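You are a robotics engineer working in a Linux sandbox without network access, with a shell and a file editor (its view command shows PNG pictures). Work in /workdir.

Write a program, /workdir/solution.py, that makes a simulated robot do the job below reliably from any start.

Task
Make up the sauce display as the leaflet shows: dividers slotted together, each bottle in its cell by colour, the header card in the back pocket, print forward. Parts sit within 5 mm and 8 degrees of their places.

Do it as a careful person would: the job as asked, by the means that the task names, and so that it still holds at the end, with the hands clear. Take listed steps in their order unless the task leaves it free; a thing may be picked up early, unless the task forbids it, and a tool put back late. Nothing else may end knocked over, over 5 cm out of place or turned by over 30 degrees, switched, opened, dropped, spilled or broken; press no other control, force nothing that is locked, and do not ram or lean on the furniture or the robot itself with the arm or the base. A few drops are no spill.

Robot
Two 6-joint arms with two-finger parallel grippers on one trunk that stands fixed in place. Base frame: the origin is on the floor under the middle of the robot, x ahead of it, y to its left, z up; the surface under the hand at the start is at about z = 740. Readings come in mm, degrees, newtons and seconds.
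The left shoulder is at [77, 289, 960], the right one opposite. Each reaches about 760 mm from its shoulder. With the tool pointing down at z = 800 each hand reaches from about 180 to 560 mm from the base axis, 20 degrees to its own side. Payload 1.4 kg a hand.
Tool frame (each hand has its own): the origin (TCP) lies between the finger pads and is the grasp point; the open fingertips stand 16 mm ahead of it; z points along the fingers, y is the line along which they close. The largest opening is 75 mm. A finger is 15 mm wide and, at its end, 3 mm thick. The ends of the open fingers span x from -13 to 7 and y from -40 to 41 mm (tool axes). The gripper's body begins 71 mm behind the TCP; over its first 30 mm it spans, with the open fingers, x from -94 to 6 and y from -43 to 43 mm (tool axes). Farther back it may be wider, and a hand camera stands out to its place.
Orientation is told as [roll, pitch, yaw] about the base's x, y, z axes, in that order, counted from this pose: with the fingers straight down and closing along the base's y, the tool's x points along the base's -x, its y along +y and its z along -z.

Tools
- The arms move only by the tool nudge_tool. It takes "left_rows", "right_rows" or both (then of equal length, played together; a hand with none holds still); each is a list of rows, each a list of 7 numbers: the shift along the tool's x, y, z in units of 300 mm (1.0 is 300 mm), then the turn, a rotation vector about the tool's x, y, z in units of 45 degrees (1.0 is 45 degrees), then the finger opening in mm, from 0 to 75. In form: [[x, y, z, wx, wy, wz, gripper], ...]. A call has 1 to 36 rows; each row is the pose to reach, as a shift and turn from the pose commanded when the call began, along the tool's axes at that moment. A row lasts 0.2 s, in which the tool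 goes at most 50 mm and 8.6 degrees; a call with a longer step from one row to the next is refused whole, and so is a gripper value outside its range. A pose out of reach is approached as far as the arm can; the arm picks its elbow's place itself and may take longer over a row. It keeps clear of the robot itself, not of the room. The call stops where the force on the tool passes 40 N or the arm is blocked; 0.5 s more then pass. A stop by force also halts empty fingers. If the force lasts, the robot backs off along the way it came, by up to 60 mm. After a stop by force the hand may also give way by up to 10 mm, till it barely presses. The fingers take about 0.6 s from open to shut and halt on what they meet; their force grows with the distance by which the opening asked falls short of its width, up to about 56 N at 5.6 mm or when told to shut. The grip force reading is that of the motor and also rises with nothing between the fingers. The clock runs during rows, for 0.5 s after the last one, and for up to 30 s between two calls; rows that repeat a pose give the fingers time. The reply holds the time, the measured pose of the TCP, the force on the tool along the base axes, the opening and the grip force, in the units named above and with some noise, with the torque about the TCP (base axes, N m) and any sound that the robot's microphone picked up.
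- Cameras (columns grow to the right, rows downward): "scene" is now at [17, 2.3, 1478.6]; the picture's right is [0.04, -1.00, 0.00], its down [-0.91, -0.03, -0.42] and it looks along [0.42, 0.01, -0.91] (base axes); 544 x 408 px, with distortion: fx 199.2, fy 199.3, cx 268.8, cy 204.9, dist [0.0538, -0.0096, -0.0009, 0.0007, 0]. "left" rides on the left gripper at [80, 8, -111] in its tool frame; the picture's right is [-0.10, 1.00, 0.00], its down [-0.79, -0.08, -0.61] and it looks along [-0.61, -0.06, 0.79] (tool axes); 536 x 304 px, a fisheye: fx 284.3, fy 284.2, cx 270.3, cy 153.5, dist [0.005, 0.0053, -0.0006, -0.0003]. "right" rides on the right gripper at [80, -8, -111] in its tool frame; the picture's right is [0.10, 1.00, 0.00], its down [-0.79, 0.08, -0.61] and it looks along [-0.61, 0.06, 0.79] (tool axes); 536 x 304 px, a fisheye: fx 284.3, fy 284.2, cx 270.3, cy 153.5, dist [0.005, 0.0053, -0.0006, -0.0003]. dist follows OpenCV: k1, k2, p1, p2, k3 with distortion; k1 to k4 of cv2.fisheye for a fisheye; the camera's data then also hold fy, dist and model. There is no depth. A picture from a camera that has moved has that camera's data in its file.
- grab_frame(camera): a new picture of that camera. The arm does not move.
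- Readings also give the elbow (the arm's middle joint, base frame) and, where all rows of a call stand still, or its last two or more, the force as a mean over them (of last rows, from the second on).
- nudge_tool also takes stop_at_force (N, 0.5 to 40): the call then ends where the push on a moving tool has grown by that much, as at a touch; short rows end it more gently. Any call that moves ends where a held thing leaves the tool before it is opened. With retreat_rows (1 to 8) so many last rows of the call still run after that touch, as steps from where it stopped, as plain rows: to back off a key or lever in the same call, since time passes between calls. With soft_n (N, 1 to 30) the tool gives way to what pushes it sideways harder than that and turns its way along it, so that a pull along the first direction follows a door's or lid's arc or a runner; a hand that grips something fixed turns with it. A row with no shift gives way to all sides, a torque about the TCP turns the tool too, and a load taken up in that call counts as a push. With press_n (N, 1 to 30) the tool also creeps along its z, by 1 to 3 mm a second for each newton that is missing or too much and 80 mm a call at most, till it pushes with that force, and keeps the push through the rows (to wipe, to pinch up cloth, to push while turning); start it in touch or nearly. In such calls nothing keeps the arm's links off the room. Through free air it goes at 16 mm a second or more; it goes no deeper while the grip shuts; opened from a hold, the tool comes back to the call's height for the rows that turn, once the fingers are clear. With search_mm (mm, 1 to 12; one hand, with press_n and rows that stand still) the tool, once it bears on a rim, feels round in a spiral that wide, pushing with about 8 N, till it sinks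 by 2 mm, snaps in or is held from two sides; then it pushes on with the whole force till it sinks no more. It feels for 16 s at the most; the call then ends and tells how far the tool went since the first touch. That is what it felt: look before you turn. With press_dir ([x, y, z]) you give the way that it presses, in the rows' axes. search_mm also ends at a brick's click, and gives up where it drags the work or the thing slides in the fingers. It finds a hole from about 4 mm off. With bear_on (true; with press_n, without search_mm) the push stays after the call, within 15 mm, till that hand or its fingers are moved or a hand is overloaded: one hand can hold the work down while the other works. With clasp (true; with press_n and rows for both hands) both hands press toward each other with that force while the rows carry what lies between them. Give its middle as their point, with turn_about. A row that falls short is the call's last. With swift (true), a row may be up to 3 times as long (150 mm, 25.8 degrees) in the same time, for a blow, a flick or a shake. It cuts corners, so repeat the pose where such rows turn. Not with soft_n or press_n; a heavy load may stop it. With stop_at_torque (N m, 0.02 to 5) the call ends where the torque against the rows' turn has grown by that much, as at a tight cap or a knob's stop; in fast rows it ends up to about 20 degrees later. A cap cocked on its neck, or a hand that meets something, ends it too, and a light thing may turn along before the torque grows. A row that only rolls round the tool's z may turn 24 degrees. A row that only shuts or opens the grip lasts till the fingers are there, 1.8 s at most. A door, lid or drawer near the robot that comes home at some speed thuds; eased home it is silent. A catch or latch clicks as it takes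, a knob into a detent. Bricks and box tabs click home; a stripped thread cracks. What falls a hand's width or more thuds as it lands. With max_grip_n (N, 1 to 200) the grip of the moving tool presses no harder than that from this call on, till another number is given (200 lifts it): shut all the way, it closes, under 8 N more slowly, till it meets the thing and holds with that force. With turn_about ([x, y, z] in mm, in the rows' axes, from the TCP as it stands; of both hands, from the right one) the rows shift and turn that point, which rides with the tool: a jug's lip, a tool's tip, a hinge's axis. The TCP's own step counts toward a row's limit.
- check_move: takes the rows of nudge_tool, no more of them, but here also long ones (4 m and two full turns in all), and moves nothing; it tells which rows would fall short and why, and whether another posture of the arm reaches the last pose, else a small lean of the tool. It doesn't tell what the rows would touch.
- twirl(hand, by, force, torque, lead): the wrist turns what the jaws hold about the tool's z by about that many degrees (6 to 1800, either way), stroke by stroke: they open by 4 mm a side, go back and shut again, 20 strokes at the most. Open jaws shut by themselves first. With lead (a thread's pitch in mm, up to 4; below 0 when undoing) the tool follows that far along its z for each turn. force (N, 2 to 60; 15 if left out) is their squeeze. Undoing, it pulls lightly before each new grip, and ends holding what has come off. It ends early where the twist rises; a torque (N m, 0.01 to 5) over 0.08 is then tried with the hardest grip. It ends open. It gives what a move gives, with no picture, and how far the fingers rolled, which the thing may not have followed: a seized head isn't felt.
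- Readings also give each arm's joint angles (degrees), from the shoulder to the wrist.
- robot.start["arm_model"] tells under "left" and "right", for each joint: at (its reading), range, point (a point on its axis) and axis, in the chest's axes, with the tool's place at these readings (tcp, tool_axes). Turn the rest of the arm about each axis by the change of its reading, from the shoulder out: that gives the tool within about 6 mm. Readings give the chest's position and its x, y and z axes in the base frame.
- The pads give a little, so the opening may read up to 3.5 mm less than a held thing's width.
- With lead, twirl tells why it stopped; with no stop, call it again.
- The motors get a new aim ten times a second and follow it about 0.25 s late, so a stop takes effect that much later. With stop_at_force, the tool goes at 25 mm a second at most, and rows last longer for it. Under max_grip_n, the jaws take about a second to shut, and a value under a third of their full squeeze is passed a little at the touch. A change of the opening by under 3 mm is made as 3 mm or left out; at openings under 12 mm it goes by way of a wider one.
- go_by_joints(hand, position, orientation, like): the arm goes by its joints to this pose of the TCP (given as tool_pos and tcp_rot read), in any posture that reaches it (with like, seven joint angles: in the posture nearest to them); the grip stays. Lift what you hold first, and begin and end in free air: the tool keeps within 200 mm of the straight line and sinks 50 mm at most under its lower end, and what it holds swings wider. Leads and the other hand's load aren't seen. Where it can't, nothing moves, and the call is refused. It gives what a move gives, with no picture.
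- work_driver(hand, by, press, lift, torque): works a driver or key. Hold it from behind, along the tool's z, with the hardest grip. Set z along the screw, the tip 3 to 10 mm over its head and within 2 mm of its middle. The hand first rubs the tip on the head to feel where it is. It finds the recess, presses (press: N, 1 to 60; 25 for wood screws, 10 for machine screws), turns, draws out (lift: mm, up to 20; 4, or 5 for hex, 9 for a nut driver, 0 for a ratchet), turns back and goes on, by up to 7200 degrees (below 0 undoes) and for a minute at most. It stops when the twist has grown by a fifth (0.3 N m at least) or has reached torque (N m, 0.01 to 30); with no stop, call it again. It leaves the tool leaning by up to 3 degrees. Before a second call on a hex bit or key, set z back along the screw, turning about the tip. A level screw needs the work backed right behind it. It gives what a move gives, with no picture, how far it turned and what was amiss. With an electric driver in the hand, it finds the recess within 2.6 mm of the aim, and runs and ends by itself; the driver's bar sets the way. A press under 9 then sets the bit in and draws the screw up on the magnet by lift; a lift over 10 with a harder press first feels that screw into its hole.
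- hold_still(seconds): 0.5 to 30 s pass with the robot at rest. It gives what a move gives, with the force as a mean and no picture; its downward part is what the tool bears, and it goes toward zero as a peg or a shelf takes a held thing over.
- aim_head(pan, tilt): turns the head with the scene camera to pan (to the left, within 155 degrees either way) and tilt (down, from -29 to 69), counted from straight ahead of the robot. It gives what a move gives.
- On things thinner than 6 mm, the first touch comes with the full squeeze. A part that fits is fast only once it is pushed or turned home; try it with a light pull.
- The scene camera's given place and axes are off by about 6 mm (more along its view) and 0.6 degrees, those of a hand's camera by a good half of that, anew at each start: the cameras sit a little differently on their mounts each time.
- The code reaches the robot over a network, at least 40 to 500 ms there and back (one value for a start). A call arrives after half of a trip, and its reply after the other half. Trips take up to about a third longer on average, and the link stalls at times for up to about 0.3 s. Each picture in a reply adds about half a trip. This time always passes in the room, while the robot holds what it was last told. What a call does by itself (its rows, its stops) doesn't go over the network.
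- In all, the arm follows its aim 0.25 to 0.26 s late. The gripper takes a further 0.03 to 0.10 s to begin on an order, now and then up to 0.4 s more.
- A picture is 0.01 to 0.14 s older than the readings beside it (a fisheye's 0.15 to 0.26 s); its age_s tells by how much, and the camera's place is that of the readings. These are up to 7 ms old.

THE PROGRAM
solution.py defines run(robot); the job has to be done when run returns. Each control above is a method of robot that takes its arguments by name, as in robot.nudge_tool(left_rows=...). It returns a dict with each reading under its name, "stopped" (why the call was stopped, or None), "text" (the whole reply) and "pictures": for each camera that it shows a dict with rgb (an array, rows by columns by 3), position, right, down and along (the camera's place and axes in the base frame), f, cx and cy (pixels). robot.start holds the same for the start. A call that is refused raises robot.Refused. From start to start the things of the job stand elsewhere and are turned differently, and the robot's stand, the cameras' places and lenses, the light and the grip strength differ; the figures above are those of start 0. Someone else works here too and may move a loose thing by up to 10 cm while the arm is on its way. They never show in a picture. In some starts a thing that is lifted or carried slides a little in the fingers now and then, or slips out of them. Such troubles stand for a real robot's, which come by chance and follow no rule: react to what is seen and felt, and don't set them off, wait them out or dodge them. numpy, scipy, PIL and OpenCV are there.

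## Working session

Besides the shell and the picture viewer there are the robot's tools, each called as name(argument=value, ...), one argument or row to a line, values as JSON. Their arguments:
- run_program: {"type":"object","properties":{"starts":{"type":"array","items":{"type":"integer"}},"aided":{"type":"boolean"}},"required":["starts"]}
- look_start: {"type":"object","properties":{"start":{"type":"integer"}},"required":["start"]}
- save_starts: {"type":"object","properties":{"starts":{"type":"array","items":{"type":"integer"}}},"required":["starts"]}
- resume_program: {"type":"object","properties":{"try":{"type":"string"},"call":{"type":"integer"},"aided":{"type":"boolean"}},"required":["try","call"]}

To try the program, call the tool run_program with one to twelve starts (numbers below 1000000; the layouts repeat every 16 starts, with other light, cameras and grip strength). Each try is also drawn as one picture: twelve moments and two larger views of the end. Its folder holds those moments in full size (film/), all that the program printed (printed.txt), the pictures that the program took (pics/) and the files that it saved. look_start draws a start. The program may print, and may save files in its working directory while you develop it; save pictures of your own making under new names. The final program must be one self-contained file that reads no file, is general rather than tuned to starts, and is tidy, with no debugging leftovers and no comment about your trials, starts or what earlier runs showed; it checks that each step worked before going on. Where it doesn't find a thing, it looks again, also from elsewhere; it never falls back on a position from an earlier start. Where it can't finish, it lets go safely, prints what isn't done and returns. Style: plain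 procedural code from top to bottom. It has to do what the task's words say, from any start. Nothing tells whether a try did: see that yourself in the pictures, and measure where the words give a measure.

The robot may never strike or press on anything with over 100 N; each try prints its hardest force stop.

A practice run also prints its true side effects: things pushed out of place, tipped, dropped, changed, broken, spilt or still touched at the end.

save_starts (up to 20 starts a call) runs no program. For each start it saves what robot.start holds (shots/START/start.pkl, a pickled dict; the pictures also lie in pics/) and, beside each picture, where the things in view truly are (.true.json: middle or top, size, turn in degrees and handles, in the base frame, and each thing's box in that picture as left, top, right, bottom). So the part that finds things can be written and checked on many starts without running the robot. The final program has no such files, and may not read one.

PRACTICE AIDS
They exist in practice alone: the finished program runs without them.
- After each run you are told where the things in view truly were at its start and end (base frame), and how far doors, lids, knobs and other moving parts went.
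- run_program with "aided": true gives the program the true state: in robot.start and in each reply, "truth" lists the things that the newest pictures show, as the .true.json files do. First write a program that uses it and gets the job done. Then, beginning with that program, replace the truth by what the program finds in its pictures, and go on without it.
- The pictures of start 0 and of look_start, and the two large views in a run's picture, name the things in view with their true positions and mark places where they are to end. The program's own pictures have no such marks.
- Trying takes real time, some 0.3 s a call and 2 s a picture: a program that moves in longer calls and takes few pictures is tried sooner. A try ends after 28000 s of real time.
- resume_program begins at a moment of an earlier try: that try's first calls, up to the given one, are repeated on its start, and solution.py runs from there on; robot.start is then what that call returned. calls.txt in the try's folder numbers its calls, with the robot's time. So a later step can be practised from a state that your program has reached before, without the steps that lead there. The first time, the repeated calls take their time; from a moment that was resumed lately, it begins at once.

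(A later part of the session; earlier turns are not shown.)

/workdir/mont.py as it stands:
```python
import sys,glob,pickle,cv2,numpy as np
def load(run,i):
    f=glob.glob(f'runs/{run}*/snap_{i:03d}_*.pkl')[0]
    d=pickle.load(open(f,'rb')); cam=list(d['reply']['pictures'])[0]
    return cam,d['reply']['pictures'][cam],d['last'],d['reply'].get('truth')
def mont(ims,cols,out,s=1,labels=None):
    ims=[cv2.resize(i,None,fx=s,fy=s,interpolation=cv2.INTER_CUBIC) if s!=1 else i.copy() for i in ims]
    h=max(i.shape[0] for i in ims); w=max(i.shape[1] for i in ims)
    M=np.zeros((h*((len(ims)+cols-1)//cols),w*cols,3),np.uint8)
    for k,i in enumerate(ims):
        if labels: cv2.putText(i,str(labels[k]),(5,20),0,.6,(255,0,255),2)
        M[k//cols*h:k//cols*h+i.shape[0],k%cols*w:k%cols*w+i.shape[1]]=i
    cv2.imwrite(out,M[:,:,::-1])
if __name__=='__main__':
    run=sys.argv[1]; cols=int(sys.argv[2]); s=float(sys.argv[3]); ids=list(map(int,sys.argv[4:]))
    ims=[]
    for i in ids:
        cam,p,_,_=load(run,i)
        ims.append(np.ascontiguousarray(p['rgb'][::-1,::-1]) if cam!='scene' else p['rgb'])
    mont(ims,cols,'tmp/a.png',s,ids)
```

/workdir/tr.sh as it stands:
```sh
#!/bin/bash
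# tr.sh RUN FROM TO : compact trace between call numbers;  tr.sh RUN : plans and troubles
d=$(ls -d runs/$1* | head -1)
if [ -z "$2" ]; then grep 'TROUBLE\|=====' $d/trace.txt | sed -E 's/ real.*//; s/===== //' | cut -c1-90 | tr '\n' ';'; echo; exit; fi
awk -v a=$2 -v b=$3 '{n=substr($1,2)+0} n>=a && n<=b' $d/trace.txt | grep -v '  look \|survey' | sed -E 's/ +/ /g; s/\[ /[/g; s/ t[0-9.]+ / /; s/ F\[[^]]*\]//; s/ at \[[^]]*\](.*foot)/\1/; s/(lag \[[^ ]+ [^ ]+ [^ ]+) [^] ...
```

run_program(
  starts=[97,104,105,106,110,102,98,100,111,99,96,101],
  aided=true,
)

```text
start 97: the program ran to its end; ended at 1193 s after 739 calls; force stops 0; side effects: show bottle3 on the floor; picture: runs/020_start97/film.png
truly, at the start (base frame, mm): long divider middle [385.0, 100.0, 780.0], turned -90.0 degrees; short divider middle [610.0, 350.0, 780.0], turned 0.0 degrees; short divider middle [610.0, 295.0, 780.0], turned 0.0 degrees; short divider middle [610.0, -95.0, 780.0], turned 0.0 degrees; short divider middle [610.0, -150.0, 780.0], turned 0.0 degrees; header card middle [640.0, 100.0, 838.0], turned -90.0 degrees; red sauce bottle middle [474.0, 348.0, 796.0], turned -64.0 degrees; red sauce bottle middle [506.0, 263.0, 796.0], turned 13.0 degrees; green sauce bottle middle [364.0, 317.0, 796.0], turned 65.0 degrees; green sauce bottle middle [356.0, 393.0, 796.0], turned 178.0 degrees; yellow sauce bottle middle [399.0, -196.0, 796.0], turned 3.0 degrees; yellow sauce bottle middle [626.0, 415.0, 796.0], turned 153.0 degrees; green sauce bottle middle [442.0, -79.0, 796.0], turned 85.0 degrees; green sauce bottle middle [603.0, -233.0, 796.0], turned -145.0 degrees; red sauce bottle middle [349.0, -85.0, 796.0], turned -168.0 degrees; red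 sauce bottle middle [517.0, -102.0, 796.0], turned -72.0 degrees
truly, at the end (base frame, mm): long divider middle [515.0, 101.0, 784.0], turned -90.0 degrees; short divider middle [515.0, 124.0, 784.0], turned -2.0 degrees; short divider middle [515.0, 171.0, 784.0], turned -2.0 degrees; short divider middle [515.0, 76.0, 784.0], turned 1.0 degrees; short divider middle [515.0, 29.0, 784.0], turned 1.0 degrees; header card middle [640.0, 100.0, 838.0], turned -90.0 degrees; red sauce bottle middle [537.0, 195.0, 806.0], turned -109.0 degrees; red sauce bottle middle [506.0, 263.0, 796.0], turned 13.0 degrees; green sauce bottle middle [538.0, 147.0, 806.0], turned 22.0 degrees; green sauce bottle middle [280.0, 404.0, 20.0], turned -102.0 degrees; yellow sauce bottle middle [492.0, 102.0, 806.0], turned 33.0 degrees; yellow sauce bottle middle [540.0, 99.0, 806.0], turned 122.0 degrees; green sauce bottle middle [490.0, 150.0, 806.0], turned 175.0 degrees; green sauce bottle middle [539.0, 54.0, 806.0], turned -40.0 degrees; red sauce bottle middle [349.0, -85.0, 796.0], turned -168.0 degrees; red sauce bottle middle [539.0, 7.0, 806.0], turned -28.0 degrees
green: a move ended early: stopped in row 5 (left hand): the held thing left the tool; the commanded pose is now the measured one
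green: no such part is to be seen
green: no such part is to be seen
green: no such part is to be seen
green: no such part is to be seen
green: no such part is to be seen
green: no such part is to be seen
Stopped: too many mishaps. Not in the tray: green, red, red, header card

start 104: the program ran to its end; ended at 1480 s after 910 calls; force stops 0; side effects: none; picture: runs/020_start104/film.png
truly, at the start (base frame, mm): long divider middle [385.0, 150.0, 780.0], turned -90.0 degrees; short divider middle [610.0, 400.0, 780.0], turned 0.0 degrees; short divider middle [610.0, 345.0, 780.0], turned 0.0 degrees; short divider middle [610.0, -45.0, 780.0], turned 0.0 degrees; short divider middle [610.0, -100.0, 780.0], turned 0.0 degrees; header card middle [640.0, 150.0, 838.0], turned -90.0 degrees; red sauce bottle middle [457.0, 403.0, 796.0], turned 33.0 degrees; red sauce bottle middle [522.0, 357.0, 796.0], turned -2.0 degrees; green sauce bottle middle [452.0, 324.0, 796.0], turned 87.0 degrees; green sauce bottle middle [362.0, 508.0, 796.0], turned 126.0 degrees; yellow sauce bottle middle [361.0, -152.0, 796.0], turned 150.0 degrees; yellow sauce bottle middle [630.0, 498.0, 796.0], turned -121.0 degrees; green sauce bottle middle [498.0, -44.0, 796.0], turned -87.0 degrees; green sauce bottle middle [581.0, -256.0, 796.0], turned 121.0 degrees; red sauce bottle middle [341.0, 59.0, 796.0], turned 158.0 degrees; red sauce bottle middle [381.0, -57.0, 796.0], turned -62.0 degrees
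truly, at the end (base frame, mm): long divider middle [516.0, 150.0, 784.0], turned -90.0 degrees; short divider middle [515.0, 173.0, 784.0], turned 0.0 degrees; short divider middle [516.0, 220.0, 784.0], turned 0.0 degrees; short divider middle [515.0, 126.0, 784.0], turned -1.0 degrees; short divider middle [516.0, 78.0, 784.0], turned 0.0 degrees; header card middle [566.0, 148.0, 842.0], turned -90.0 degrees; red sauce bottle middle [539.0, 244.0, 806.0], turned -27.0 degrees; red sauce bottle middle [490.0, 244.0, 806.0], turned -2.0 degrees; green sauce bottle middle [490.0, 197.0, 806.0], turned 72.0 degrees; green sauce bottle middle [538.0, 197.0, 806.0], turned 66.0 degrees; yellow sauce bottle middle [491.0, 149.0, 806.0], turned 106.0 degrees; yellow sauce bottle middle [538.0, 148.0, 806.0], turned -145.0 degrees; green sauce bottle middle [494.0, 105.0, 806.0], turned -100.0 degrees; green sauce bottle middle [539.0, 102.0, 806.0], turned 136.0 degrees; red sauce bottle middle [538.0, 56.0, 806.0], turned 129.0 degrees; red sauce bottle middle [492.0, 56.0, 806.0], turned -91.0 degrees
yellow: the part has slid in the fingers
yellow: a move ended early: stopped in row 3 (left hand): the held thing left the tool; the commanded pose is now the measured one
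yellow: a move ended early: stopped in row 5 (left hand): the held thing left the tool; the commanded pose is now the measured one
yellow: a move ended early: stopped in row 5 (left hand): the held thing left the tool; the commanded pose is now the measured one

start 105: the program ran to its end; ended at 1244 s after 797 calls; force stops 0; side effects: none; picture: runs/020_start105/film.png
truly, at the start (base frame, mm): long divider middle [385.0, -50.0, 780.0], turned -90.0 degrees; short divider middle [610.0, 200.0, 780.0], turned 0.0 degrees; short divider middle [610.0, 145.0, 780.0], turned 0.0 degrees; short divider middle [610.0, -245.0, 780.0], turned 0.0 degrees; short divider middle [610.0, -300.0, 780.0], turned 0.0 degrees; header card middle [640.0, -50.0, 838.0], turned -90.0 degrees; red sauce bottle middle [447.0, 126.0, 796.0], turned -101.0 degrees; red sauce bottle middle [521.0, 143.0, 796.0], turned 114.0 degrees; green sauce bottle middle [351.0, 147.0, 796.0], turned 131.0 degrees; green sauce bottle middle [406.0, 244.0, 796.0], turned 118.0 degrees; yellow sauce bottle middle [456.0, -406.0, 796.0], turned 62.0 degrees; yellow sauce bottle middle [548.0, 239.0, 796.0], turned -91.0 degrees; green sauce bottle middle [485.0, -256.0, 796.0], turned -57.0 degrees; green sauce bottle middle [591.0, -354.0, 796.0], turned -120.0 degrees; red sauce bottle middle [395.0, -239.0, 796.0], turned -179.0 degrees; red sauce bottle middle [421.0, -327.0, 796.0], turned -104.0 degrees
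truly, at the end (base frame, mm): long divider middle [515.0, -51.0, 784.0], turned -90.0 degrees; short divider middle [515.0, -27.0, 784.0], turned -1.0 degrees; short divider middle [515.0, 20.0, 784.0], turned 0.0 degrees; short divider middle [516.0, -122.0, 784.0], turned 0.0 degrees; short divider middle [516.0, -75.0, 784.0], turned 0.0 degrees; header card middle [566.0, -49.0, 842.0], turned -90.0 degrees; red sauce bottle middle [541.0, 44.0, 806.0], turned -175.0 degrees; red sauce bottle middle [490.0, 46.0, 806.0], turned 115.0 degrees; green sauce bottle middle [490.0, -4.0, 806.0], turned 146.0 degrees; green sauce bottle middle [538.0, -5.0, 806.0], turned 28.0 degrees; yellow sauce bottle middle [540.0, -50.0, 806.0], turned 137.0 degrees; yellow sauce bottle middle [493.0, -52.0, 806.0], turned -61.0 degrees; green sauce bottle middle [491.0, -98.0, 806.0], turned 17.0 degrees; green sauce bottle middle [540.0, -96.0, 806.0], turned 15.0 degrees; red sauce bottle middle [492.0, -145.0, 806.0], turned -179.0 degrees; red sauce bottle middle [540.0, -144.0, 806.0], turned -59.0 degrees

start 106: the program ran to its end; ended at 1499 s after 816 calls; force stops 0; side effects: none; picture: runs/020_start106/film.png
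truly, at the start (base frame, mm): long divider middle [335.0, 150.0, 780.0], turned -90.0 degrees; short divider middle [560.0, 400.0, 780.0], turned 0.0 degrees; short divider middle [560.0, 345.0, 780.0], turned 0.0 degrees; short divider middle [560.0, -45.0, 780.0], turned 0.0 degrees; short divider middle [560.0, -100.0, 780.0], turned 0.0 degrees; header card middle [590.0, 150.0, 838.0], turned -90.0 degrees; red sauce bottle middle [313.0, 437.0, 796.0], turned -55.0 degrees; red sauce bottle middle [449.0, 333.0, 796.0], turned 177.0 degrees; green sauce bottle middle [305.0, 321.0, 796.0], turned 55.0 degrees; green sauce bottle middle [418.0, 521.0, 796.0], turned 12.0 degrees; yellow sauce bottle middle [353.0, -114.0, 796.0], turned -117.0 degrees; yellow sauce bottle middle [470.0, 427.0, 796.0], turned -69.0 degrees; green sauce bottle middle [455.0, -31.0, 796.0], turned 168.0 degrees; green sauce bottle middle [523.0, -214.0, 796.0], turned -151.0 degrees; red sauce bottle middle [318.0, -11.0, 796.0], turned 92.0 degrees; red sauce bottle middle [461.0, -121.0, 796.0], turned 107.0 degrees
truly, at the end (base frame, mm): long divider middle [466.0, 149.0, 784.0], turned -90.0 degrees; short divider middle [466.0, 172.0, 784.0], turned 0.0 degrees; short divider middle [466.0, 220.0, 784.0], turned 0.0 degrees; short divider middle [465.0, 78.0, 784.0], turned 1.0 degrees; short divider middle [465.0, 125.0, 784.0], turned 0.0 degrees; header card middle [517.0, 148.0, 842.0], turned -90.0 degrees; red sauce bottle middle [443.0, 244.0, 806.0], turned -83.0 degrees; red sauce bottle middle [489.0, 245.0, 806.0], turned 56.0 degrees; green sauce bottle middle [442.0, 196.0, 806.0], turned 25.0 degrees; green sauce bottle middle [489.0, 196.0, 806.0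], turned -78.0 degrees; yellow sauce bottle middle [444.0, 147.0, 806.0], turned -162.0 degrees; yellow sauce bottle middle [489.0, 148.0, 806.0], turned -129.0 degrees; green sauce bottle middle [443.0, 103.0, 806.0], turned -177.0 degrees; green sauce bottle middle [489.0, 101.0, 806.0], turned -107.0 degrees; red sauce bottle middle [441.0, 56.0, 806.0], turned 48.0 degrees; red sauce bottle middle [488.0, 56.0, 806.0], turned 103.0 degrees
red: a move ended early: stopped in row 5 (left hand): the held thing left the tool; the commanded pose is now the measured one
red: a move ended early: stopped in row 4 (right hand): the held thing left the tool; the commanded pose is now the measured one

start 110: the program ran to its end; ended at 1453 s after 819 calls; force stops 0; side effects: none; picture: runs/020_start110/film.png
truly, at the start (base frame, mm): long divider middle [435.0, -50.0, 780.0], turned -90.0 degrees; short divider middle [660.0, 200.0, 780.0], turned 0.0 degrees; short divider middle [660.0, 145.0, 780.0], turned 0.0 degrees; short divider middle [660.0, -245.0, 780.0], turned 0.0 degrees; short divider middle [660.0, -300.0, 780.0], turned 0.0 degrees; header card middle [690.0, -50.0, 838.0], turned -90.0 degrees; red sauce bottle middle [429.0, 293.0, 796.0], turned 71.0 degrees; red sauce bottle middle [520.0, 144.0, 796.0], turned -109.0 degrees; green sauce bottle middle [420.0, 175.0, 796.0], turned -178.0 degrees; green sauce bottle middle [502.0, 337.0, 796.0], turned -56.0 degrees; yellow sauce bottle middle [389.0, -361.0, 796.0], turned 92.0 degrees; yellow sauce bottle middle [696.0, 275.0, 796.0], turned 74.0 degrees; green sauce bottle middle [528.0, -246.0, 796.0], turned 159.0 degrees; green sauce bottle middle [540.0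, -408.0, 796.0], turned -94.0 degrees; red sauce bottle middle [410.0, -224.0, 796.0], turned -112.0 degrees; red sauce bottle middle [531.0, -326.0, 796.0], turned 102.0 degrees
truly, at the end (base frame, mm): long divider middle [566.0, -49.0, 784.0], turned -90.0 degrees; short divider middle [565.0, 22.0, 784.0], turned -1.0 degrees; short divider middle [565.0, -25.0, 784.0], turned 0.0 degrees; short divider middle [565.0, -72.0, 784.0], turned 0.0 degrees; short divider middle [565.0, -120.0, 784.0], turned 0.0 degrees; header card middle [615.0, -49.0, 842.0], turned -90.0 degrees; red sauce bottle middle [542.0, 46.0, 806.0], turned -3.0 degrees; red sauce bottle middle [590.0, 44.0, 806.0], turned -168.0 degrees; green sauce bottle middle [590.0, -3.0, 806.0], turned 109.0 degrees; green sauce bottle middle [543.0, -1.0, 806.0], turned -131.0 degrees; yellow sauce bottle middle [589.0, -48.0, 806.0], turned -178.0 degrees; yellow sauce bottle middle [543.0, -50.0, 806.0], turned 45.0 degrees; green sauce bottle middle [544.0, -97.0, 806.0], turned -111.0 degrees; green sauce bottle middle [590.0, -95.0, 806.0], turned -63.0 degrees; red sauce bottle middle [590.0, -143.0, 806.0], turned -98.0 degrees; red sauce bottle middle [543.0, -144.0, 806.0], turned 147.0 degrees
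yellow: a move ended early: stopped in row 5 (left hand): the held thing left the tool; the commanded pose is now the measured one
yellow: the part binds where it stands

start 102: the program ran to its end; ended at 1164 s after 745 calls; force stops 0; side effects: none; picture: runs/020_start102/film.png
truly, at the start (base frame, mm): long divider middle [435.0, 0.0, 780.0], turned -90.0 degrees; short divider middle [660.0, 250.0, 780.0], turned 0.0 degrees; short divider middle [660.0, 195.0, 780.0], turned 0.0 degrees; short divider middle [660.0, -195.0, 780.0], turned 0.0 degrees; short divider middle [660.0, -250.0, 780.0], turned 0.0 degrees; header card middle [690.0, 0.0, 838.0], turned -90.0 degrees; red sauce bottle middle [394.0, 303.0, 796.0], turned 53.0 degrees; red sauce bottle middle [533.0, 164.0, 796.0], turned -80.0 degrees; green sauce bottle middle [467.0, 169.0, 796.0], turned -64.0 degrees; green sauce bottle middle [534.0, 402.0, 796.0], turned -70.0 degrees; yellow sauce bottle middle [393.0, -307.0, 796.0], turned 13.0 degrees; yellow sauce bottle middle [523.0, 241.0, 796.0], turned -94.0 degrees; green sauce bottle middle [530.0, -181.0, 796.0], turned -136.0 degrees; green sauce bottle middle [522.0, -366.0, 796.0], turned -136.0 degrees; red sauce bottle middle [418.0, -226.0, 796.0], turned -121.0 degrees; red sauce bottle middle [517.0, -302.0, 796.0], turned 90.0 degrees
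truly, at the end (base frame, mm): long divider middle [566.0, -1.0, 784.0], turned -90.0 degrees; short divider middle [566.0, 70.0, 784.0], turned 0.0 degrees; short divider middle [566.0, 23.0, 784.0], turned -1.0 degrees; short divider middle [565.0, -25.0, 784.0], turned 1.0 degrees; short divider middle [565.0, -72.0, 784.0], turned 1.0 degrees; header card middle [617.0, 1.0, 842.0], turned -90.0 degrees; red sauce bottle middle [590.0, 94.0, 806.0], turned -52.0 degrees; red sauce bottle middle [540.0, 94.0, 806.0], turned -95.0 degrees; green sauce bottle middle [541.0, 47.0, 806.0], turned -109.0 degrees; green sauce bottle middle [589.0, 45.0, 806.0], turned -85.0 degrees; yellow sauce bottle middle [544.0, 1.0, 806.0], turned 73.0 degrees; yellow sauce bottle middle [588.0, -2.0, 806.0], turned -64.0 degrees; green sauce bottle middle [589.0, -47.0, 806.0], turned -76.0 degrees; green sauce bottle middle [543.0, -47.0, 806.0], turned -136.0 degrees; red sauce bottle middle [591.0, -94.0, 806.0], turned -31.0 degrees; red sauce bottle middle [544.0, -95.0, 806.0], turned 134.0 degrees

start 98: the program ran to its end; ended at 1269 s after 801 calls; force stops 0; side effects: none; picture: runs/020_start98/film.png
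truly, at the start (base frame, mm): long divider middle [385.0, 50.0, 780.0], turned -90.0 degrees; short divider middle [610.0, 300.0, 780.0], turned 0.0 degrees; short divider middle [610.0, 245.0, 780.0], turned 0.0 degrees; short divider middle [610.0, -145.0, 780.0], turned 0.0 degrees; short divider middle [610.0, -200.0, 780.0], turned 0.0 degrees; header card middle [640.0, 50.0, 838.0], turned -90.0 degrees; red sauce bottle middle [383.0, 371.0, 796.0], turned -83.0 degrees; red sauce bottle middle [468.0, 256.0, 796.0], turned 14.0 degrees; green sauce bottle middle [360.0, 282.0, 796.0], turned -66.0 degrees; green sauce bottle middle [577.0, 353.0, 796.0], turned 152.0 degrees; yellow sauce bottle middle [365.0, -228.0, 796.0], turned -146.0 degrees; yellow sauce bottle middle [479.0, 370.0, 796.0], turned -160.0 degrees; green sauce bottle middle [466.0, -124.0, 796.0], turned -155.0 degrees; green sauce bottle middle [521.0, -388.0, 796.0], turned -145.0 degrees; red sauce bottle middle [475.0, -205.0, 796.0], turned -94.0 degrees; red sauce bottle middle [450.0, -297.0, 796.0], turned 116.0 degrees
truly, at the end (base frame, mm): long divider middle [515.0, 49.0, 784.0], turned -90.0 degrees; short divider middle [515.0, 72.0, 784.0], turned 1.0 degrees; short divider middle [514.0, 120.0, 784.0], turned 0.0 degrees; short divider middle [515.0, -22.0, 784.0], turned -1.0 degrees; short divider middle [515.0, 26.0, 784.0], turned -1.0 degrees; header card middle [564.0, 48.0, 842.0], turned -90.0 degrees; red sauce bottle middle [490.0, 145.0, 806.0], turned -113.0 degrees; red sauce bottle middle [538.0, 145.0, 806.0], turned -76.0 degrees; green sauce bottle middle [491.0, 96.0, 806.0], turned -66.0 degrees; green sauce bottle middle [540.0, 96.0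, 806.0], turned 62.0 degrees; yellow sauce bottle middle [492.0, 49.0, 806.0], turned -176.0 degrees; yellow sauce bottle middle [540.0, 48.0, 806.0], turned -175.0 degrees; green sauce bottle middle [492.0, 4.0, 806.0], turned 176.0 degrees; green sauce bottle middle [539.0, 3.0, 806.0], turned -99.0 degrees; red sauce bottle middle [493.0, -44.0, 806.0], turned -94.0 degrees; red sauce bottle middle [539.0, -45.0, 806.0], turned -154.0 degrees

start 100: the program ran to its end; ended at 1239 s after 776 calls; force stops 0; side effects: none; picture: runs/020_start100/film.png
truly, at the start (base frame, mm): long divider middle [335.0, 150.0, 780.0], turned -90.0 degrees; short divider middle [560.0, 400.0, 780.0], turned 0.0 degrees; short divider middle [560.0, 345.0, 780.0], turned 0.0 degrees; short divider middle [560.0, -45.0, 780.0], turned 0.0 degrees; short divider middle [560.0, -100.0, 780.0], turned 0.0 degrees; header card middle [590.0, 150.0, 838.0], turned -90.0 degrees; red sauce bottle middle [390.0, 418.0, 796.0], turned -93.0 degrees; red sauce bottle middle [439.0, 335.0, 796.0], turned -42.0 degrees; green sauce bottle middle [329.0, 366.0, 796.0], turned -92.0 degrees; green sauce bottle middle [397.0, 529.0, 796.0], turned -42.0 degrees; yellow sauce bottle middle [365.0, -102.0, 796.0], turned -44.0 degrees; yellow sauce bottle middle [562.0, 467.0, 796.0], turned -84.0 degrees; green sauce bottle middle [449.0, -19.0, 796.0], turned -61.0 degrees; green sauce bottle middle [551.0, -208.0, 796.0], turned 156.0 degrees; red sauce bottle middle [350.0, -26.0, 796.0], turned 40.0 degrees; red sauce bottle middle [477.0, -173.0, 796.0], turned -80.0 degrees
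truly, at the end (base frame, mm): long divider middle [466.0, 150.0, 784.0], turned -90.0 degrees; short divider middle [466.0, 173.0, 784.0], turned -2.0 degrees; short divider middle [466.0, 220.0, 784.0], turned 0.0 degrees; short divider middle [465.0, 79.0, 784.0], turned 0.0 degrees; short divider middle [465.0, 126.0, 784.0], turned -2.0 degrees; header card middle [515.0, 148.0, 842.0], turned -90.0 degrees; red sauce bottle middle [488.0, 243.0, 806.0], turned 162.0 degrees; red sauce bottle middle [441.0, 244.0, 806.0], turned -57.0 degrees; green sauce bottle middle [440.0, 197.0, 806.0], turned -122.0 degrees; green sauce bottle middle [488.0, 196.0, 806.0], turned -148.0 degrees; yellow sauce bottle middle [443.0, 152.0, 806.0], turned -104.0 degrees; yellow sauce bottle middle [488.0, 148.0, 806.0], turned -114.0 degrees; green sauce bottle middle [443.0, 105.0, 806.0], turned -61.0 degrees; green sauce bottle middle [490.0, 102.0, 806.0], turned -129.0 degrees; red sauce bottle middle [442.0, 55.0, 806.0], turned -5.0 degrees; red sauce bottle middle [489.0, 57.0, 806.0], turned -50.0 degrees

start 111: the program ran to its end; ended at 1157 s after 740 calls; force stops 0; side effects: none; picture: runs/020_start111/film.png
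truly, at the start (base frame, mm): long divider middle [335.0, 100.0, 780.0], turned -90.0 degrees; short divider middle [560.0, 350.0, 780.0], turned 0.0 degrees; short divider middle [560.0, 295.0, 780.0], turned 0.0 degrees; short divider middle [560.0, -95.0, 780.0], turned 0.0 degrees; short divider middle [560.0, -150.0, 780.0], turned 0.0 degrees; header card middle [590.0, 100.0, 838.0], turned -90.0 degrees; red sauce bottle middle [320.0, 343.0, 796.0], turned 96.0 degrees; red sauce bottle middle [465.0, 311.0, 796.0], turned -103.0 degrees; green sauce bottle middle [367.0, 257.0, 796.0], turned 14.0 degrees; green sauce bottle middle [387.0, 347.0, 796.0], turned 59.0 degrees; yellow sauce bottle middle [328.0, -167.0, 796.0], turned -100.0 degrees; yellow sauce bottle middle [340.0, 419.0, 796.0], turned 135.0 degrees; green sauce bottle middle [430.0, -73.0, 796.0], turned -69.0 degrees; green sauce bottle middle [568.0, -236.0, 796.0], turned -85.0 degrees; red sauce bottle middle [338.0, -99.0, 796.0], turned -114.0 degrees; red sauce bottle middle [474.0, -146.0, 796.0], turned -83.0 degrees
truly, at the end (base frame, mm): long divider middle [465.0, 101.0, 784.0], turned -90.0 degrees; short divider middle [464.0, 124.0, 784.0], turned 0.0 degrees; short divider middle [464.0, 171.0, 784.0], turned 0.0 degrees; short divider middle [465.0, 29.0, 784.0], turned 2.0 degrees; short divider middle [465.0, 77.0, 784.0], turned 0.0 degrees; header card middle [514.0, 99.0, 842.0], turned -90.0 degrees; red sauce bottle middle [440.0, 194.0, 806.0], turned 81.0 degrees; red sauce bottle middle [487.0, 194.0, 806.0], turned -133.0 degrees; green sauce bottle middle [488.0, 147.0, 806.0], turned -91.0 degrees; green sauce bottle middle [440.0, 147.0, 806.0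], turned 58.0 degrees; yellow sauce bottle middle [441.0, 100.0, 806.0], turned -160.0 degrees; yellow sauce bottle middle [488.0, 100.0, 806.0], turned 14.0 degrees; green sauce bottle middle [442.0, 53.0, 806.0], turned -99.0 degrees; green sauce bottle middle [488.0, 54.0, 806.0], turned -25.0 degrees; red sauce bottle middle [440.0, 5.0, 806.0], turned -84.0 degrees; red sauce bottle middle [489.0, 7.0, 806.0], turned -38.0 degrees

start 99: the program ran to its end; ended at 1247 s after 830 calls; force stops 0; side effects: none; picture: runs/020_start99/film.png
truly, at the start (base frame, mm): long divider middle [385.0, 100.0, 780.0], turned -90.0 degrees; short divider middle [610.0, 350.0, 780.0], turned 0.0 degrees; short divider middle [610.0, 295.0, 780.0], turned 0.0 degrees; short divider middle [610.0, -95.0, 780.0], turned 0.0 degrees; short divider middle [610.0, -150.0, 780.0], turned 0.0 degrees; header card middle [640.0, 100.0, 838.0], turned -90.0 degrees; red sauce bottle middle [358.0, 383.0, 796.0], turned -121.0 degrees; red sauce bottle middle [487.0, 266.0, 796.0], turned -109.0 degrees; green sauce bottle middle [404.0, 256.0, 796.0], turned 77.0 degrees; green sauce bottle middle [459.0, 457.0, 796.0], turned -17.0 degrees; yellow sauce bottle middle [381.0, -260.0, 796.0], turned 24.0 degrees; yellow sauce bottle middle [501.0, 379.0, 796.0], turned -45.0 degrees; green sauce bottle middle [500.0, -79.0, 796.0], turned 88.0 degrees; green sauce bottle middle [479.0, -307.0, 796.0], turned 4.0 degrees; red sauce bottle middle [390.0, -120.0, 796.0], turned -98.0 degrees; red sauce bottle middle [534.0, -205.0, 796.0], turned -21.0 degrees
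truly, at the end (base frame, mm): long divider middle [515.0, 99.0, 784.0], turned -90.0 degrees; short divider middle [515.0, 123.0, 784.0], turned -4.0 degrees; short divider middle [515.0, 169.0, 784.0], turned 0.0 degrees; short divider middle [514.0, 28.0, 784.0], turned 0.0 degrees; short divider middle [515.0, 75.0, 784.0], turned 0.0 degrees; header card middle [568.0, 100.0, 842.0], turned -90.0 degrees; red sauce bottle middle [490.0, 193.0, 806.0], turned -151.0 degrees; red sauce bottle middle [539.0, 192.0, 806.0], turned -157.0 degrees; green sauce bottle middle [490.0, 147.0, 806.0], turned 3.0 degrees; green sauce bottle middle [539.0, 145.0, 806.0], turned -77.0 degrees; yellow sauce bottle middle [493.0, 102.0, 806.0], turned 69.0 degrees; yellow sauce bottle middle [540.0, 98.0, 806.0], turned -90.0 degrees; green sauce bottle middle [539.0, 53.0, 806.0], turned 73.0 degrees; green sauce bottle middle [492.0, 52.0, 806.0], turned 21.0 degrees; red sauce bottle middle [539.0, 6.0, 806.0], turned -68.0 degrees; red sauce bottle middle [490.0, 6.0, 806.0], turned 9.0 degrees

start 96: the program ran to its end; ended at 1192 s after 763 calls; force stops 0; side effects: none; picture: runs/020_start96/film.png
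truly, at the start (base frame, mm): long divider middle [335.0, 0.0, 780.0], turned -90.0 degrees; short divider middle [560.0, 250.0, 780.0], turned 0.0 degrees; short divider middle [560.0, 195.0, 780.0], turned 0.0 degrees; short divider middle [560.0, -195.0, 780.0], turned 0.0 degrees; short divider middle [560.0, -250.0, 780.0], turned 0.0 degrees; header card middle [590.0, 0.0, 838.0], turned -90.0 degrees; red sauce bottle middle [296.0, 321.0, 796.0], turned 138.0 degrees; red sauce bottle middle [453.0, 165.0, 796.0], turned -79.0 degrees; green sauce bottle middle [330.0, 227.0, 796.0], turned 64.0 degrees; green sauce bottle middle [503.0, 393.0, 796.0], turned -19.0 degrees; yellow sauce bottle middle [360.0, -342.0, 796.0], turned 110.0 degrees; yellow sauce bottle middle [468.0, 279.0, 796.0], turned -118.0 degrees; green sauce bottle middle [454.0, -191.0, 796.0], turned -95.0 degrees; green sauce bottle middle [568.0, -394.0, 796.0], turned -22.0 degrees; red sauce bottle middle [358.0, -215.0, 796.0], turned -60.0 degrees; red sauce bottle middle [444.0, -328.0, 796.0], turned 129.0 degrees
truly, at the end (base frame, mm): long divider middle [466.0, 1.0, 784.0], turned -90.0 degrees; short divider middle [466.0, 25.0, 784.0], turned 3.0 degrees; short divider middle [466.0, 72.0, 784.0], turned 2.0 degrees; short divider middle [466.0, -23.0, 784.0], turned 1.0 degrees; short divider middle [466.0, -70.0, 784.0], turned 1.0 degrees; header card middle [517.0, -1.0, 842.0], turned -90.0 degrees; red sauce bottle middle [441.0, 96.0, 806.0], turned 94.0 degrees; red sauce bottle middle [491.0, 95.0, 806.0], turned -94.0 degrees; green sauce bottle middle [440.0, 46.0, 806.0], turned 79.0 degrees; green sauce bottle middle [491.0, 51.0, 806.0], turned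 -109.0 degrees; yellow sauce bottle middle [440.0, 0.0, 806.0], turned 110.0 degrees; yellow sauce bottle middle [489.0, 3.0, 806.0], turned -118.0 degrees; green sauce bottle middle [443.0, -46.0, 806.0], turned -35.0 degrees; green sauce bottle middle [489.0, -45.0, 806.0], turned 53.0 degrees; red sauce bottle middle [440.0, -95.0, 806.0], turned -60.0 degrees; red sauce bottle middle [489.0, -95.0, 806.0], turned -156.0 degrees

start 101: the program ran to its end; ended at 1402 s after 774 calls; force stops 0; side effects: none; picture: runs/020_start101/film.png
truly, at the start (base frame, mm): long divider middle [385.0, 0.0, 780.0], turned -90.0 degrees; short divider middle [610.0, 250.0, 780.0], turned 0.0 degrees; short divider middle [610.0, 195.0, 780.0], turned 0.0 degrees; short divider middle [610.0, -195.0, 780.0], turned 0.0 degrees; short divider middle [610.0, -250.0, 780.0], turned 0.0 degrees; header card middle [640.0, 0.0, 838.0], turned -90.0 degrees; red sauce bottle middle [345.0, 232.0, 796.0], turned 69.0 degrees; red sauce bottle middle [487.0, 163.0, 796.0], turned -155.0 degrees; green sauce bottle middle [380.0, 160.0, 796.0], turned 133.0 degrees; green sauce bottle middle [420.0, 296.0, 796.0], turned 122.0 degrees; yellow sauce bottle middle [415.0, -309.0, 796.0], turned -175.0 degrees; yellow sauce bottle middle [515.0, 304.0, 796.0], turned -47.0 degrees; green sauce bottle middle [515.0, -202.0, 796.0], turned -50.0 degrees; green sauce bottle middle [613.0, -308.0, 796.0], turned -174.0 degrees; red sauce bottle middle [386.0, -187.0, 796.0], turned -77.0 degrees; red sauce bottle middle [511.0, -314.0, 796.0], turned -103.0 degrees
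truly, at the end (base frame, mm): long divider middle [515.0, -1.0, 784.0], turned -90.0 degrees; short divider middle [516.0, 23.0, 784.0], turned -1.0 degrees; short divider middle [515.0, 70.0, 784.0], turned 0.0 degrees; short divider middle [516.0, -72.0, 784.0], turned 0.0 degrees; short divider middle [516.0, -24.0, 784.0], turned -1.0 degrees; header card middle [567.0, 0.0, 842.0], turned -90.0 degrees; red sauce bottle middle [490.0, 94.0, 806.0], turned 69.0 degrees; red sauce bottle middle [539.0, 92.0, 806.0], turned 175.0 degrees; green sauce bottle middle [490.0, 46.0, 806.0], turned 178.0 degrees; green sauce bottle middle [538.0, 46.0, 806.0], turned 47.0 degrees; yellow sauce bottle middle [492.0, 0.0, 806.0], turned -131.0 degrees; yellow sauce bottle middle [540.0, -3.0, 806.0], turned -62.0 degrees; green sauce bottle middle [541.0, -47.0, 806.0], turned -5.0 degrees; green sauce bottle middle [492.0, -47.0, 806.0], turned -99.0 degrees; red sauce bottle middle [491.0, -94.0, 806.0], turned -17.0 degrees; red sauce bottle middle [541.0, -95.0, 806.0], turned -58.0 degrees
```

```bash
cd /workdir; for s in 97 104 106 110; do grep -n TROUBLE runs/020_start$s/trace.txt | head -5 | cut -c1-80; done; n=$(grep -m1 TROUBLE runs/020_start97/trace.txt | tr -d '[]' | cut -d' ' -f1); W=200 ./tr.sh 020_start97 $((n-12)) $((n+14)); cat events.py
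```

```text
497:[373] TROUBLE a move ended early: stopped in row 5 (left hand): the held thi
877:[674] TROUBLE no such part is to be seen
882:[686] TROUBLE no such part is to be seen
887:[698] TROUBLE no such part is to be seen
892:[710] TROUBLE no such part is to be seen
481:[363] TROUBLE the part has slid in the fingers
503:[380] TROUBLE a move ended early: stopped in row 3 (left hand): the held thi
524:[398] TROUBLE a move ended early: stopped in row 5 (left hand): the held thi
552:[421] TROUBLE a move ended early: stopped in row 5 (left hand): the held thi
575:[430] TROUBLE a move ended early: stopped in row 5 (left hand): the held thi
662:[493] TROUBLE a move ended early: stopped in row 4 (right hand): the held th
388:[297] TROUBLE a move ended early: stopped in row 5 (left hand): the held thi
726:[530] TROUBLE the part binds where it stands
[361] R n28 at [-54.6 -144.9 220.9] lag [0.2 1.2 -1.4] gap 74.8 
[361] -- take
[362] L n15 at [-169.5 260.6 155.9] lag [0.4 0.3 0.2] gap 62.1 
[363] part green L113/0.83 foot [-159.6 293.6 -0.1] up [0.1 -0.1] yaw 90 e [-0.5 0.5 -0.1] tilt 0 yaw 178.0
[364] L n4 at [-163.9 274.5 135.5] lag [0.3 2.1 -1.6] gap 62.1 
[365] part green L113/0.75 foot [-160.2 292.9 -0.1] up [0.2 -0.1] yaw 90 e [-1. -0.2 -0.1] tilt 0 yaw 178.0
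[366] L n4 at [-160.8 288. 116.3] lag [-0.5 0.2 -1.3] gap 62.1 
[367] L n3 at [-161.4 289.3 110. ] lag [0.2 0.6 -1.2] gap 62.1 
[368] L n3 at [-161.1 292.9 103. ] lag [1.6 0.6 0.7] gap 62.1 
[369] L n2 at [-160.1 293.1 103.4] lag [0.6 0.4 0.3] gap 24.4 
[370] L n5 at [-162.3 292. 128. ] lag [5. 1.2 5.5] gap 24.4 
[372] part green L109/0.58 R0/0.00 L112/0.60 R0/0.00 L110/0.69 R0/0.00 L110/0.54 R0/0.00 L107/0.47 R0/0.00 L114/0.37 R0/0.00 foot [-166.4 293.8 24.9] up [2.5 -0.5] yaw 165 e [0. 0.4 0.8] tilt 2 yaw 17
[372] -- set_in
[373] TROUBLE a move ended early: stopped in row 5 (left hand): the held thing left the tool; the commanded pose is now the measured one
[376] TRUTH l[1,1,44]y-90 s[1,24,44]y0 s[1,71,44]y0 s[1,-23,44]y-1 s[1,-70,44]y0 h[125,0,98]y-90 r[-41,248,56] r[-9,163,56] g[-151,217,56] g[-235,304,-720]t90y-102 y[-116,-296,56] y[25,-1,66] g[-161,-
[377] L n2 at [-159.7 291.4 220.9] lag [0. -0.1 0.] gap 15.0 
[378] L n6 at [-159.6 291.3 260.1] lag [0. 0.2 0.8] gap 15.0 
[379] L n4 at [-158.7 291.7 288.6] lag [-0.7 -0.3 1.5] gap 15.0 
[380] L n14 at [-303.9 419.5 276.2] lag [-0.7 -1.4 0.9] gap 15.0 
[381] R n28 at [-310.5 -632.2 282.7] lag [-4. 2.4 -3.] gap 74.8 
# events.py RUNPREFIX... : bottles moved while not held, slides in the fingers, drops (needs aided runs)
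import pickle,sys,glob,re,numpy as np
for pre in sys.argv[1:]:
  for d in sorted(glob.glob(f'runs/{pre}*')):
    try: L,st=pickle.load(open(d+'/log.pkl','rb'))
    except Exception: continue
    known=[]; out=[]; tools={}; lifts=0; shut={'left':0,'right':0}
    for n,name,k,r in L:
        for h in('left','right'):
            if h+'_tool_pos' in r: tools[h]=np.array(r[h+'_tool_pos'])
            rows=k.get(h+'_rows')
            if rows: lifts+=rows[-1][6]==0 and not shut[h]; shut[h]=rows[-1][6]==0
        if r['stopped']: out.append(f"{n} lift{lifts} STOP {r['stopped'][:60]}")
        for t in r.get('truth') or []:
            if not('bottle' in t['name'] or 'divider' in t['name'] or 'header' in t['name']): continue
            c=np.array(t['centre']); same=[q for q in known if q[0]==t['name']]
            near=min(same,key=lambda q:np.linalg.norm(q[1]-c)) if same else None
            if near is None or np.linalg.norm(near[1]-c)>8:
                held=any(np.linalg.norm(c-tools[h])<140 and shut[h] for h in tools)
                if not held and n>8 and (near is not None): out.append(f"{n} lift{lifts} moved {t['name']} {c} tilt {t['tilt']} from {near[1]}")
                if not held or c[2]<812: known.append([t['name'],c])
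    txt=open(d+'/trace.txt').read()
    out+=[m[1]+' slid '+m[2] for m in re.finditer(r'\[(\d+)\]\s+slid (\S+)',txt) if float(m[2])>4]
    if out: print(d[5:],'; '.join(out)[:700])
```

```bash
cd /workdir; W=180 ./tr.sh 020_start104 355 425 | grep -v 'n[34] at\|TRUTH' | sed -E 's/(L|R)[0-9]+\/[0-9.]+ //g' | head -70; grep TRUTH runs/020_start104/trace.txt | head -4 | sed -E 's/.*TRUTH//; s/[lshrg]\[[^]]*\][ty0-9-]* ?//g'
```

```text
[356] part yellow foot [117.1 348.6 0.1] up [0.1 -0.1] yaw 90 e [2.2 0.4 0.1] tilt 0 yaw -121.0
[360] L n2 at [116.3 348.2 103.9] lag [1. -0.4 -1.2] gap 24.1 
[361] L n5 at [112.9 346.5 120.4] lag [6.6 2. 13.1] gap 22.1 
[363] part yellow foot [103.9 343.9 2.8] up [2.2 0.6] yaw 105 e [1
[363] slid 13.9
[363] TROUBLE the part has slid in the fingers
[367] L n2 lag [6.6 1.5 12.6] gap 22.1 foot [103.9 344.4 3.3]
[367] -- put_back
[367] -- set_in
[368] L n5 lag [6. 1.6 15.4] gap 22.1 foot [107.1 345.8 23.8]
[368] -- lower
[370] part yellow foot [108.6 346.3 23.2] up [1.1 0.2] yaw 105 e [1.7 1.5 1.2] tilt 0 yaw -122.0
[370] slid 14.4
[371] L n4 lag [4.9 0.7 4.1] gap 22.1 foot [119.8 350.1 25.5]
[373] part yellow foot [118.9 349.9 25.5] up [-0.7 -0.5] yaw 105 e [0.2 0.5 1.5] tilt 2 yaw -122.0
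[373] slid 14.3
[374] L n4 lag [6.2 0.8 6.6] gap 22.1 foot [115.5 348.7 14.1]
[375] L n3 lag [6. 1.2 7.7] gap 22.1 foot [117.1 347.4 11. ]
[376] L n3 lag [5.1 1.8 6.6] gap 22.0 foot [118.3 348.1 6.6]
[377] L n3 lag [4.1 1.4 4.3] gap 21.4 foot [118.4 349.1 3.4]
[378] L n3 lag [1.4 -0.4 1.5] gap 21.2 foot [121.7 350.9 1.4]
[379] L n3 lag [0.7 -0.1 -1.6] gap 21.2 foot [122.7 350.7 1.6]
[380] TROUBLE a move ended early: stopped in row 3 (left hand): the held thing left the tool; the commanded pose is now the measured one
[384] L n2 at [131.4 351.6 122.2] lag [-0.7 1.5 -0.3] gap 14.9 
[385] L n6 at [130.5 350. 154.8] lag [0.9 1.9 7.3] gap 14.9 
[386] L n21 at [-317.6 393.8 281. ] lag [-2.4 -0.2 0.5] gap 14.9 
[387] R n28 at [-319.5 -691.7 284.4] lag [-0.6 1.8 -2.4] gap 75.1 
[388] plan yellow left cost 0.76 hold [0. 0. 105.] tilt 46 angle -15 skew 0 part [115.2 339.5 0. ] seat [23.7 0. 9.5]
[388] -- watch
[389] R n28 at [-53.7 -192.3 218.5] lag [2.3 3.6 -2.8] gap 75.1 
[389] -- take
[390] L n17 at [72.1 350.5 148.6] lag [1.5 0.3 -2.] gap 61.4 
[391] part yellow foot [121.4 344.7 0.1] up [-0. -0.] yaw 90 e [1.4 0.6 0.1] tilt 0 yaw -121.0
[393] part yellow foot [120.4 345. 0.1] up [0. -0.] yaw 90 e [0.4 0.9 0.1] tilt 0 yaw -121.0
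[397] L n2 at [122. 345.7 105.3] lag [-0.4 0.9 -2.] gap 24.1 
[398] TROUBLE a move ended early: stopped in row 5 (left hand): the held thing left the tool; the commanded pose is now the measured one
[402] L n2 at [123.4 345. 126.9] lag [1. 0.2 0.6] gap 14.9 
[403] L n6 at [122.3 345.9 163.2] lag [1.3 -0.6 3.7] gap 14.9 
[404] L n20 at [-317.8 396.1 283.1] lag [-2.6 -2. -1.9] gap 14.9 
[405] R n28 at [-320.4 -694.3 286.5] lag [0.3 4.4 -4.5] gap 75.1 
[406] plan yellow left cost 0.54 hold [0. 0. 105.] tilt 53 angle 0 skew 0 part [113.3 340.7 0. ] seat [23.7 0. 9.5]
[406] -- watch
[407] R n29 at [-54.5 -193.5 217.7] lag [3.2 4.8 -2.1] gap 75.1 
[407] -- take
[408] L n17 at [64. 342.1 145.8] lag [1.3 -1.4 -4.7] gap 61.6 
[409] part yellow foot [118.3 345.3 0.1] up [-0. -0.] yaw 90 e [1.2 0.3 0.1] tilt 0 yaw -119.0
[411] part yellow foot [117.4 345.4 0.1] up [-0. 0.] yaw 90 e [0.4 0.4 0.1] tilt 0 yaw -119.0
[415] L n2 at [119.4 346.1 105.6] lag [-0.4 -0.9 -4.6] gap 24.1 
[416] L n5 at [115.7 343.7 117.8] lag [7. 2.7 17.4] gap 24.1 
[420] part yellow foot [109.9 342.2 13.2] up [2.1 0.9] yaw 91 e [0.9 0.1 1.2] tilt 3 yaw -119.0
[420] -- set_in
[421] TROUBLE a move ended early: stopped in row 5 (left hand): the held thing left the tool; the commanded pose is now the measured one
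[425] L n2 at [77.3 330.1 178.7] lag [-0.1 0.2 -0.1] gap 14.9 
 y[-154,-302,56] y[105,344,58] 
 y[-154,-302,56] y[120,344,56] 
 y[-154,-302,56] y[117,345,56] 
 y[-154,-302,56] y[100,338,56] 
```

```bash
cd /workdir; f() { W=180 ./tr.sh $1 $2 $3 | sed -E 's/(L|R)[0-9]+\/[0-9.]+ //g'; echo; }; f 020_start106 426 433; f 020_start106 489 496; f 020_start110 293 300;  f 020_start110 520 533
```

```text
[426] L n4 at [-26.7 184.8 114.3] lag [3.1 -0.3 -0.9] gap 62.0 
[427] L n3 at [-17.6 184. 109. ] lag [1.6 -0.4 0.1] gap 62.0 
[428] L n3 at [-16. 182.5 106.1] lag [1.4 0.1 -1.2] gap 62.0 
[429] L n2 at [-15.7 182.7 105.8] lag [1.2 -0.1 -0.9] gap 24.0 
[430] TROUBLE a move ended early: stopped in row 5 (left hand): the held thing left the tool; the commanded pose is now the measured one
[433] TRUTH l[0,-1,44]y-90 s[0,22,44]y0 s[0,70,44]y0 s[0,-73,44]y0 s[0,-25,44]y2 h[125,0,98]y-90 r[-152,287,56] r[-20,180,56] g[-160,171,56] g[24,46,66] y[-112,-264,56] y[24,-2,66]

[489] R n2 at [-1.9 -271.5 105. ] lag [0.1 0.1 -2.1] gap 24.2 
[490] R n5 at [-3.6 -272.7 127.6] lag [4.6 1.4 7.4] gap 24.2 
[492] part red foot [-7.3 -272.8 22.7] up [1.6 0.2] yaw 165 e [0.3 -0.5 -0.3] tilt 3 yaw 106.0
[492] -- set_in
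[493] TROUBLE a move ended early: stopped in row 4 (right hand): the held thing left the tool; the commanded pose is now the measured one
[496] TRUTH l[0,-1,44]y-90 s[0,22,44]y0 s[0,70,44]y0 s[0,-73,44]y0 s[0,-25,44]y2 h[125,0,98]y-90 r[-152,287,56] r[24,95,66] g[-160,171,56] g[24,46,66] y[-112,-264,56] y[24,-2,66] g

[293] L n4 at [119.3 325.8 112.6] lag [0.2 0.4 -3.6] gap 61.5 
[294] L n3 at [123.9 326.4 106.2] lag [1.1 -0.5 -1.2] gap 61.5 
[295] L n3 at [130. 325.8 106.5] lag [0.5 0.5 -2.7] gap 61.5 
[296] L n2 at [131.2 325.7 106.3] lag [-0.7 0.6 -2.5] gap 24.1 
[297] TROUBLE a move ended early: stopped in row 5 (left hand): the held thing left the tool; the commanded pose is now the measured one
[300] TRUTH l[0,1,44]y-90 s[0,72,44]y0 s[0,25,44]y0 s[0,-22,44]y0 s[0,-70,44]y0 h[125,0,98]y-90 r[-136,343,56] r[43,441,56] g[-145,225,56] g[-63,387,56] y[-176,-311,56] y[120,327,5

[520] L n3 at [118.7 329.4 105.7] lag [0.1 2.9 -2.7] gap 62.1 
[521] L n2 at [118.8 329.3 105.6] lag [0. 3. -2.6] gap 24.1 
[522] L n5 at [114.5 328.4 116. ] lag [7.4 0.7 19.6] gap 24.1 
[523] L n3 at [114.5 328.4 116.1] lag [7.4 0.7 19.5] gap 24.1 
[524] L n3 at [114.6 328.4 116.3] lag [7.3 0.7 19.3] gap 24.1 
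[525] L n3 at [114.7 328.4 116.4] lag [7.2 0.7 19.2] gap 24.1 
[526] L n3 at [114.7 328.4 116.5] lag [7.2 0.7 19.1] gap 24.1 
[527] L n3 at [115. 328.4 116.7] lag [6.9 0.7 18.9] gap 24.1 
[528] L n3 at [115. 328.4 116.8] lag [6.9 0.7 18.8] gap 24.1 
[529] L n3 at [115.1 328.4 116.9] lag [6.8 0.7 18.7] gap 24.1 
[530] L n6 at [116.6 328. 105.8] lag [2.2 1.1 -0.3] gap 24.1 
[530] TROUBLE the part binds where it stands
[533] TRUTH l[0,1,44]y-90 s[0,72,44]y-1 s[0,25,44]y0 s[0,-22,44]y0 s[0,-70,44]y0 h[125,0,98]y-90 r[-136,343,56] r[25,94,66] g[25,47,66] g[-63,387,56] y[24,2,66] y[117,328,56] g[-37
```

```bash
cd /workdir; cat > t49.py <<'E'
from dev import *
import re
for d in sorted(glob.glob('runs/0*')):
    try: L,st=pickle.load(open(d+'/log.pkl','rb')); L=[(n,name,k,r) for n,name,k,r in L]
    except Exception: continue
    N=[x for x in L if x[1]=='nudge_tool']
    for i,(n,name,k,r) in enumerate(N):
        if r['stopped'] and 'held thing' in r['stopped']:
            h='left' if '(left' in r['stopped'] else 'right'
            g=[x for x in N[:i] if 'max_grip_n' in x[2] and h+'_rows' in x[2]][-1]
            p=[x for x in N[:i] if h+'_rows' in x[2]][-1]
            print(d[5:],n,h[0],r['stopped'][11:16],'of',len(k[h+'_rows']),'grip call',g[0],'dt %.1f'%(r['clock']-g[3]['clock']),'z0 %.0f zprev %.0f znow %.0f'%(g[3][h+'_tool_pos'][2],p[3][h+'_tool_pos'][2],r[h+'_tool_pos'][2]),'xy',np.round(g[3][h+'_tool_pos'][:2]),'pitch',g[3][h+'_tcp_rot'][1],'gap',g[3][h+'_finger_gap'],r[h+'_finger_gap'],'F',g[3][h+'_gripper_force'],r[h+'_gripper_force'],[l for l in r['text'].split('\n') if 'sound' in l or 'thud' in l])
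E
python3 t49.py; python3 events.py 020 | cut -c1-400
```

```text
012_start17 461 l row 5 of 6 grip call 442 dt 29.3 z0 849 zprev 940 znow 969 xy [355. 397.] pitch -35.6 gap 24.2 0.0 F 25.4 0.1 []
012_start17 534 r row 5 of 8 grip call 532 dt 4.3 z0 842 zprev 860 znow 940 xy [ 604. -234.] pitch -52.2 gap 24.1 0.0 F 26.8 42.9 []
015_start62 822 l row 7 of 8 grip call 819 dt 9.3 z0 905 zprev 979 znow 994 xy [695.  25.] pitch -88.9 gap 21.1 3.0 F 7.9 48.3 []
020_start100 768 lift18 moved header card [515. 148. 842.] tilt 2 from [590. 150. 838.]
020_start101 765 lift17 moved header card [567.   0. 842.] tilt 0 from [640.   0. 838.]
020_start102 736 lift17 moved header card [617.   1. 842.] tilt 0 from [690.   0. 838.]
020_start104 380 lift9 STOP stopped in row 3 (left hand): the held thing left the tool; ; 398 lift10 STOP stopped in row 5 (left hand): the held thing left the tool; ; 421 lift11 STOP stopped in row 5 (left hand): the held thing left the tool; ; 902 lift23 moved header card [566. 148. 842.] tilt 0 from [640. 150. 838.]; 363 slid 13.9; 370 slid 14.4; 373 slid 14.3
020_start105 267 lift6 moved green sauce bottle [ 352. -488.  796.] tilt 0 from [ 352. -488.  805.]; 788 lift19 moved header card [567. -49. 842.] tilt 0 from [640. -50. 838.]
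020_start106 430 lift9 STOP stopped in row 5 (left hand): the held thing left the tool; ; 493 lift11 STOP stopped in row 4 (right hand): the held thing left the tool;; 807 lift19 moved header card [517. 148. 842.] tilt 0 from [590. 150. 838.]; 681 slid 4.5; 685 slid 4.5
020_start110 161 lift3 moved short divider [ 566. -119.  784.] tilt 0 from [ 566. -119.  793.]; 297 lift7 STOP stopped in row 5 (left hand): the held thing left the tool; ; 810 lift20 moved header card [615. -49. 842.] tilt 1 from [690. -50. 838.]
020_start111 150 lift3 moved short divider [466. 172. 784.] tilt 1 from [466. 171. 792.]; 451 lift10 moved short divider [465. 124. 784.] tilt 1 from [465. 123. 792.]; 731 lift17 moved header card [514.  99. 842.] tilt 2 from [590. 100. 838.]
020_start96 410 lift9 moved short divider [466. -24. 784.] tilt 1 from [466. -22. 792.]; 754 lift17 moved header card [517.  -1. 842.] tilt 0 from [590.   0. 838.]
020_start97 373 lift9 STOP stopped in row 5 (left hand): the held thing left the tool; ; 373 lift9 moved green sauce bottle [277. 387.  21.] tilt 91 from [356. 393. 796.]; 374 lift9 moved green sauce bottle [278. 396.  20.] tilt 90 from [277. 387.  21.]; 376 lift9 moved green sauce bottle [280. 404.  20.] tilt 90 from [278. 396.  20.]; 404 slid 5.5; 407 slid 5.4
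020_start98 182 lift4 moved short divider [516. -22. 784.] tilt 1 from [516. -23. 792.]; 792 lift19 moved header card [564.  48. 842.] tilt 1 from [640.  50. 838.]
020_start99 821 lift17 moved header card [568. 100. 842.] tilt 1 from [640. 100. 838.]Traceback (most recent call last):
  File "/workdir/t49.py", line 12, in <module>
    print(d[5:],n,h[0],r['stopped'][11:16],'of',len(k[h+'_rows']),'grip call',g[0],'dt %.1f'%(r['clock']-g[3]['clock']),'z0 %.0f zprev %.0f znow %.0f'%(g[3][h+'_tool_pos'][2],p[3][h+'_tool_pos'][2],r[h+'_tool_pos'][2]),'xy',np.round(g[3][h+'_tool_pos'][:2]),'pitch',g[3][h+'_tcp_rot'][1],'gap',g[3][h+'_finger_gap'],r[h+'_finger_gap'],'F',g[3][h+'_gripper_force'],r[h+'_gripper_force'],[l for l in r['text'].split('\n') if 'sound' in l or 'thud' in l])
                                                    ~^^^^^^^^^^^
KeyError: 'right_rows'
```

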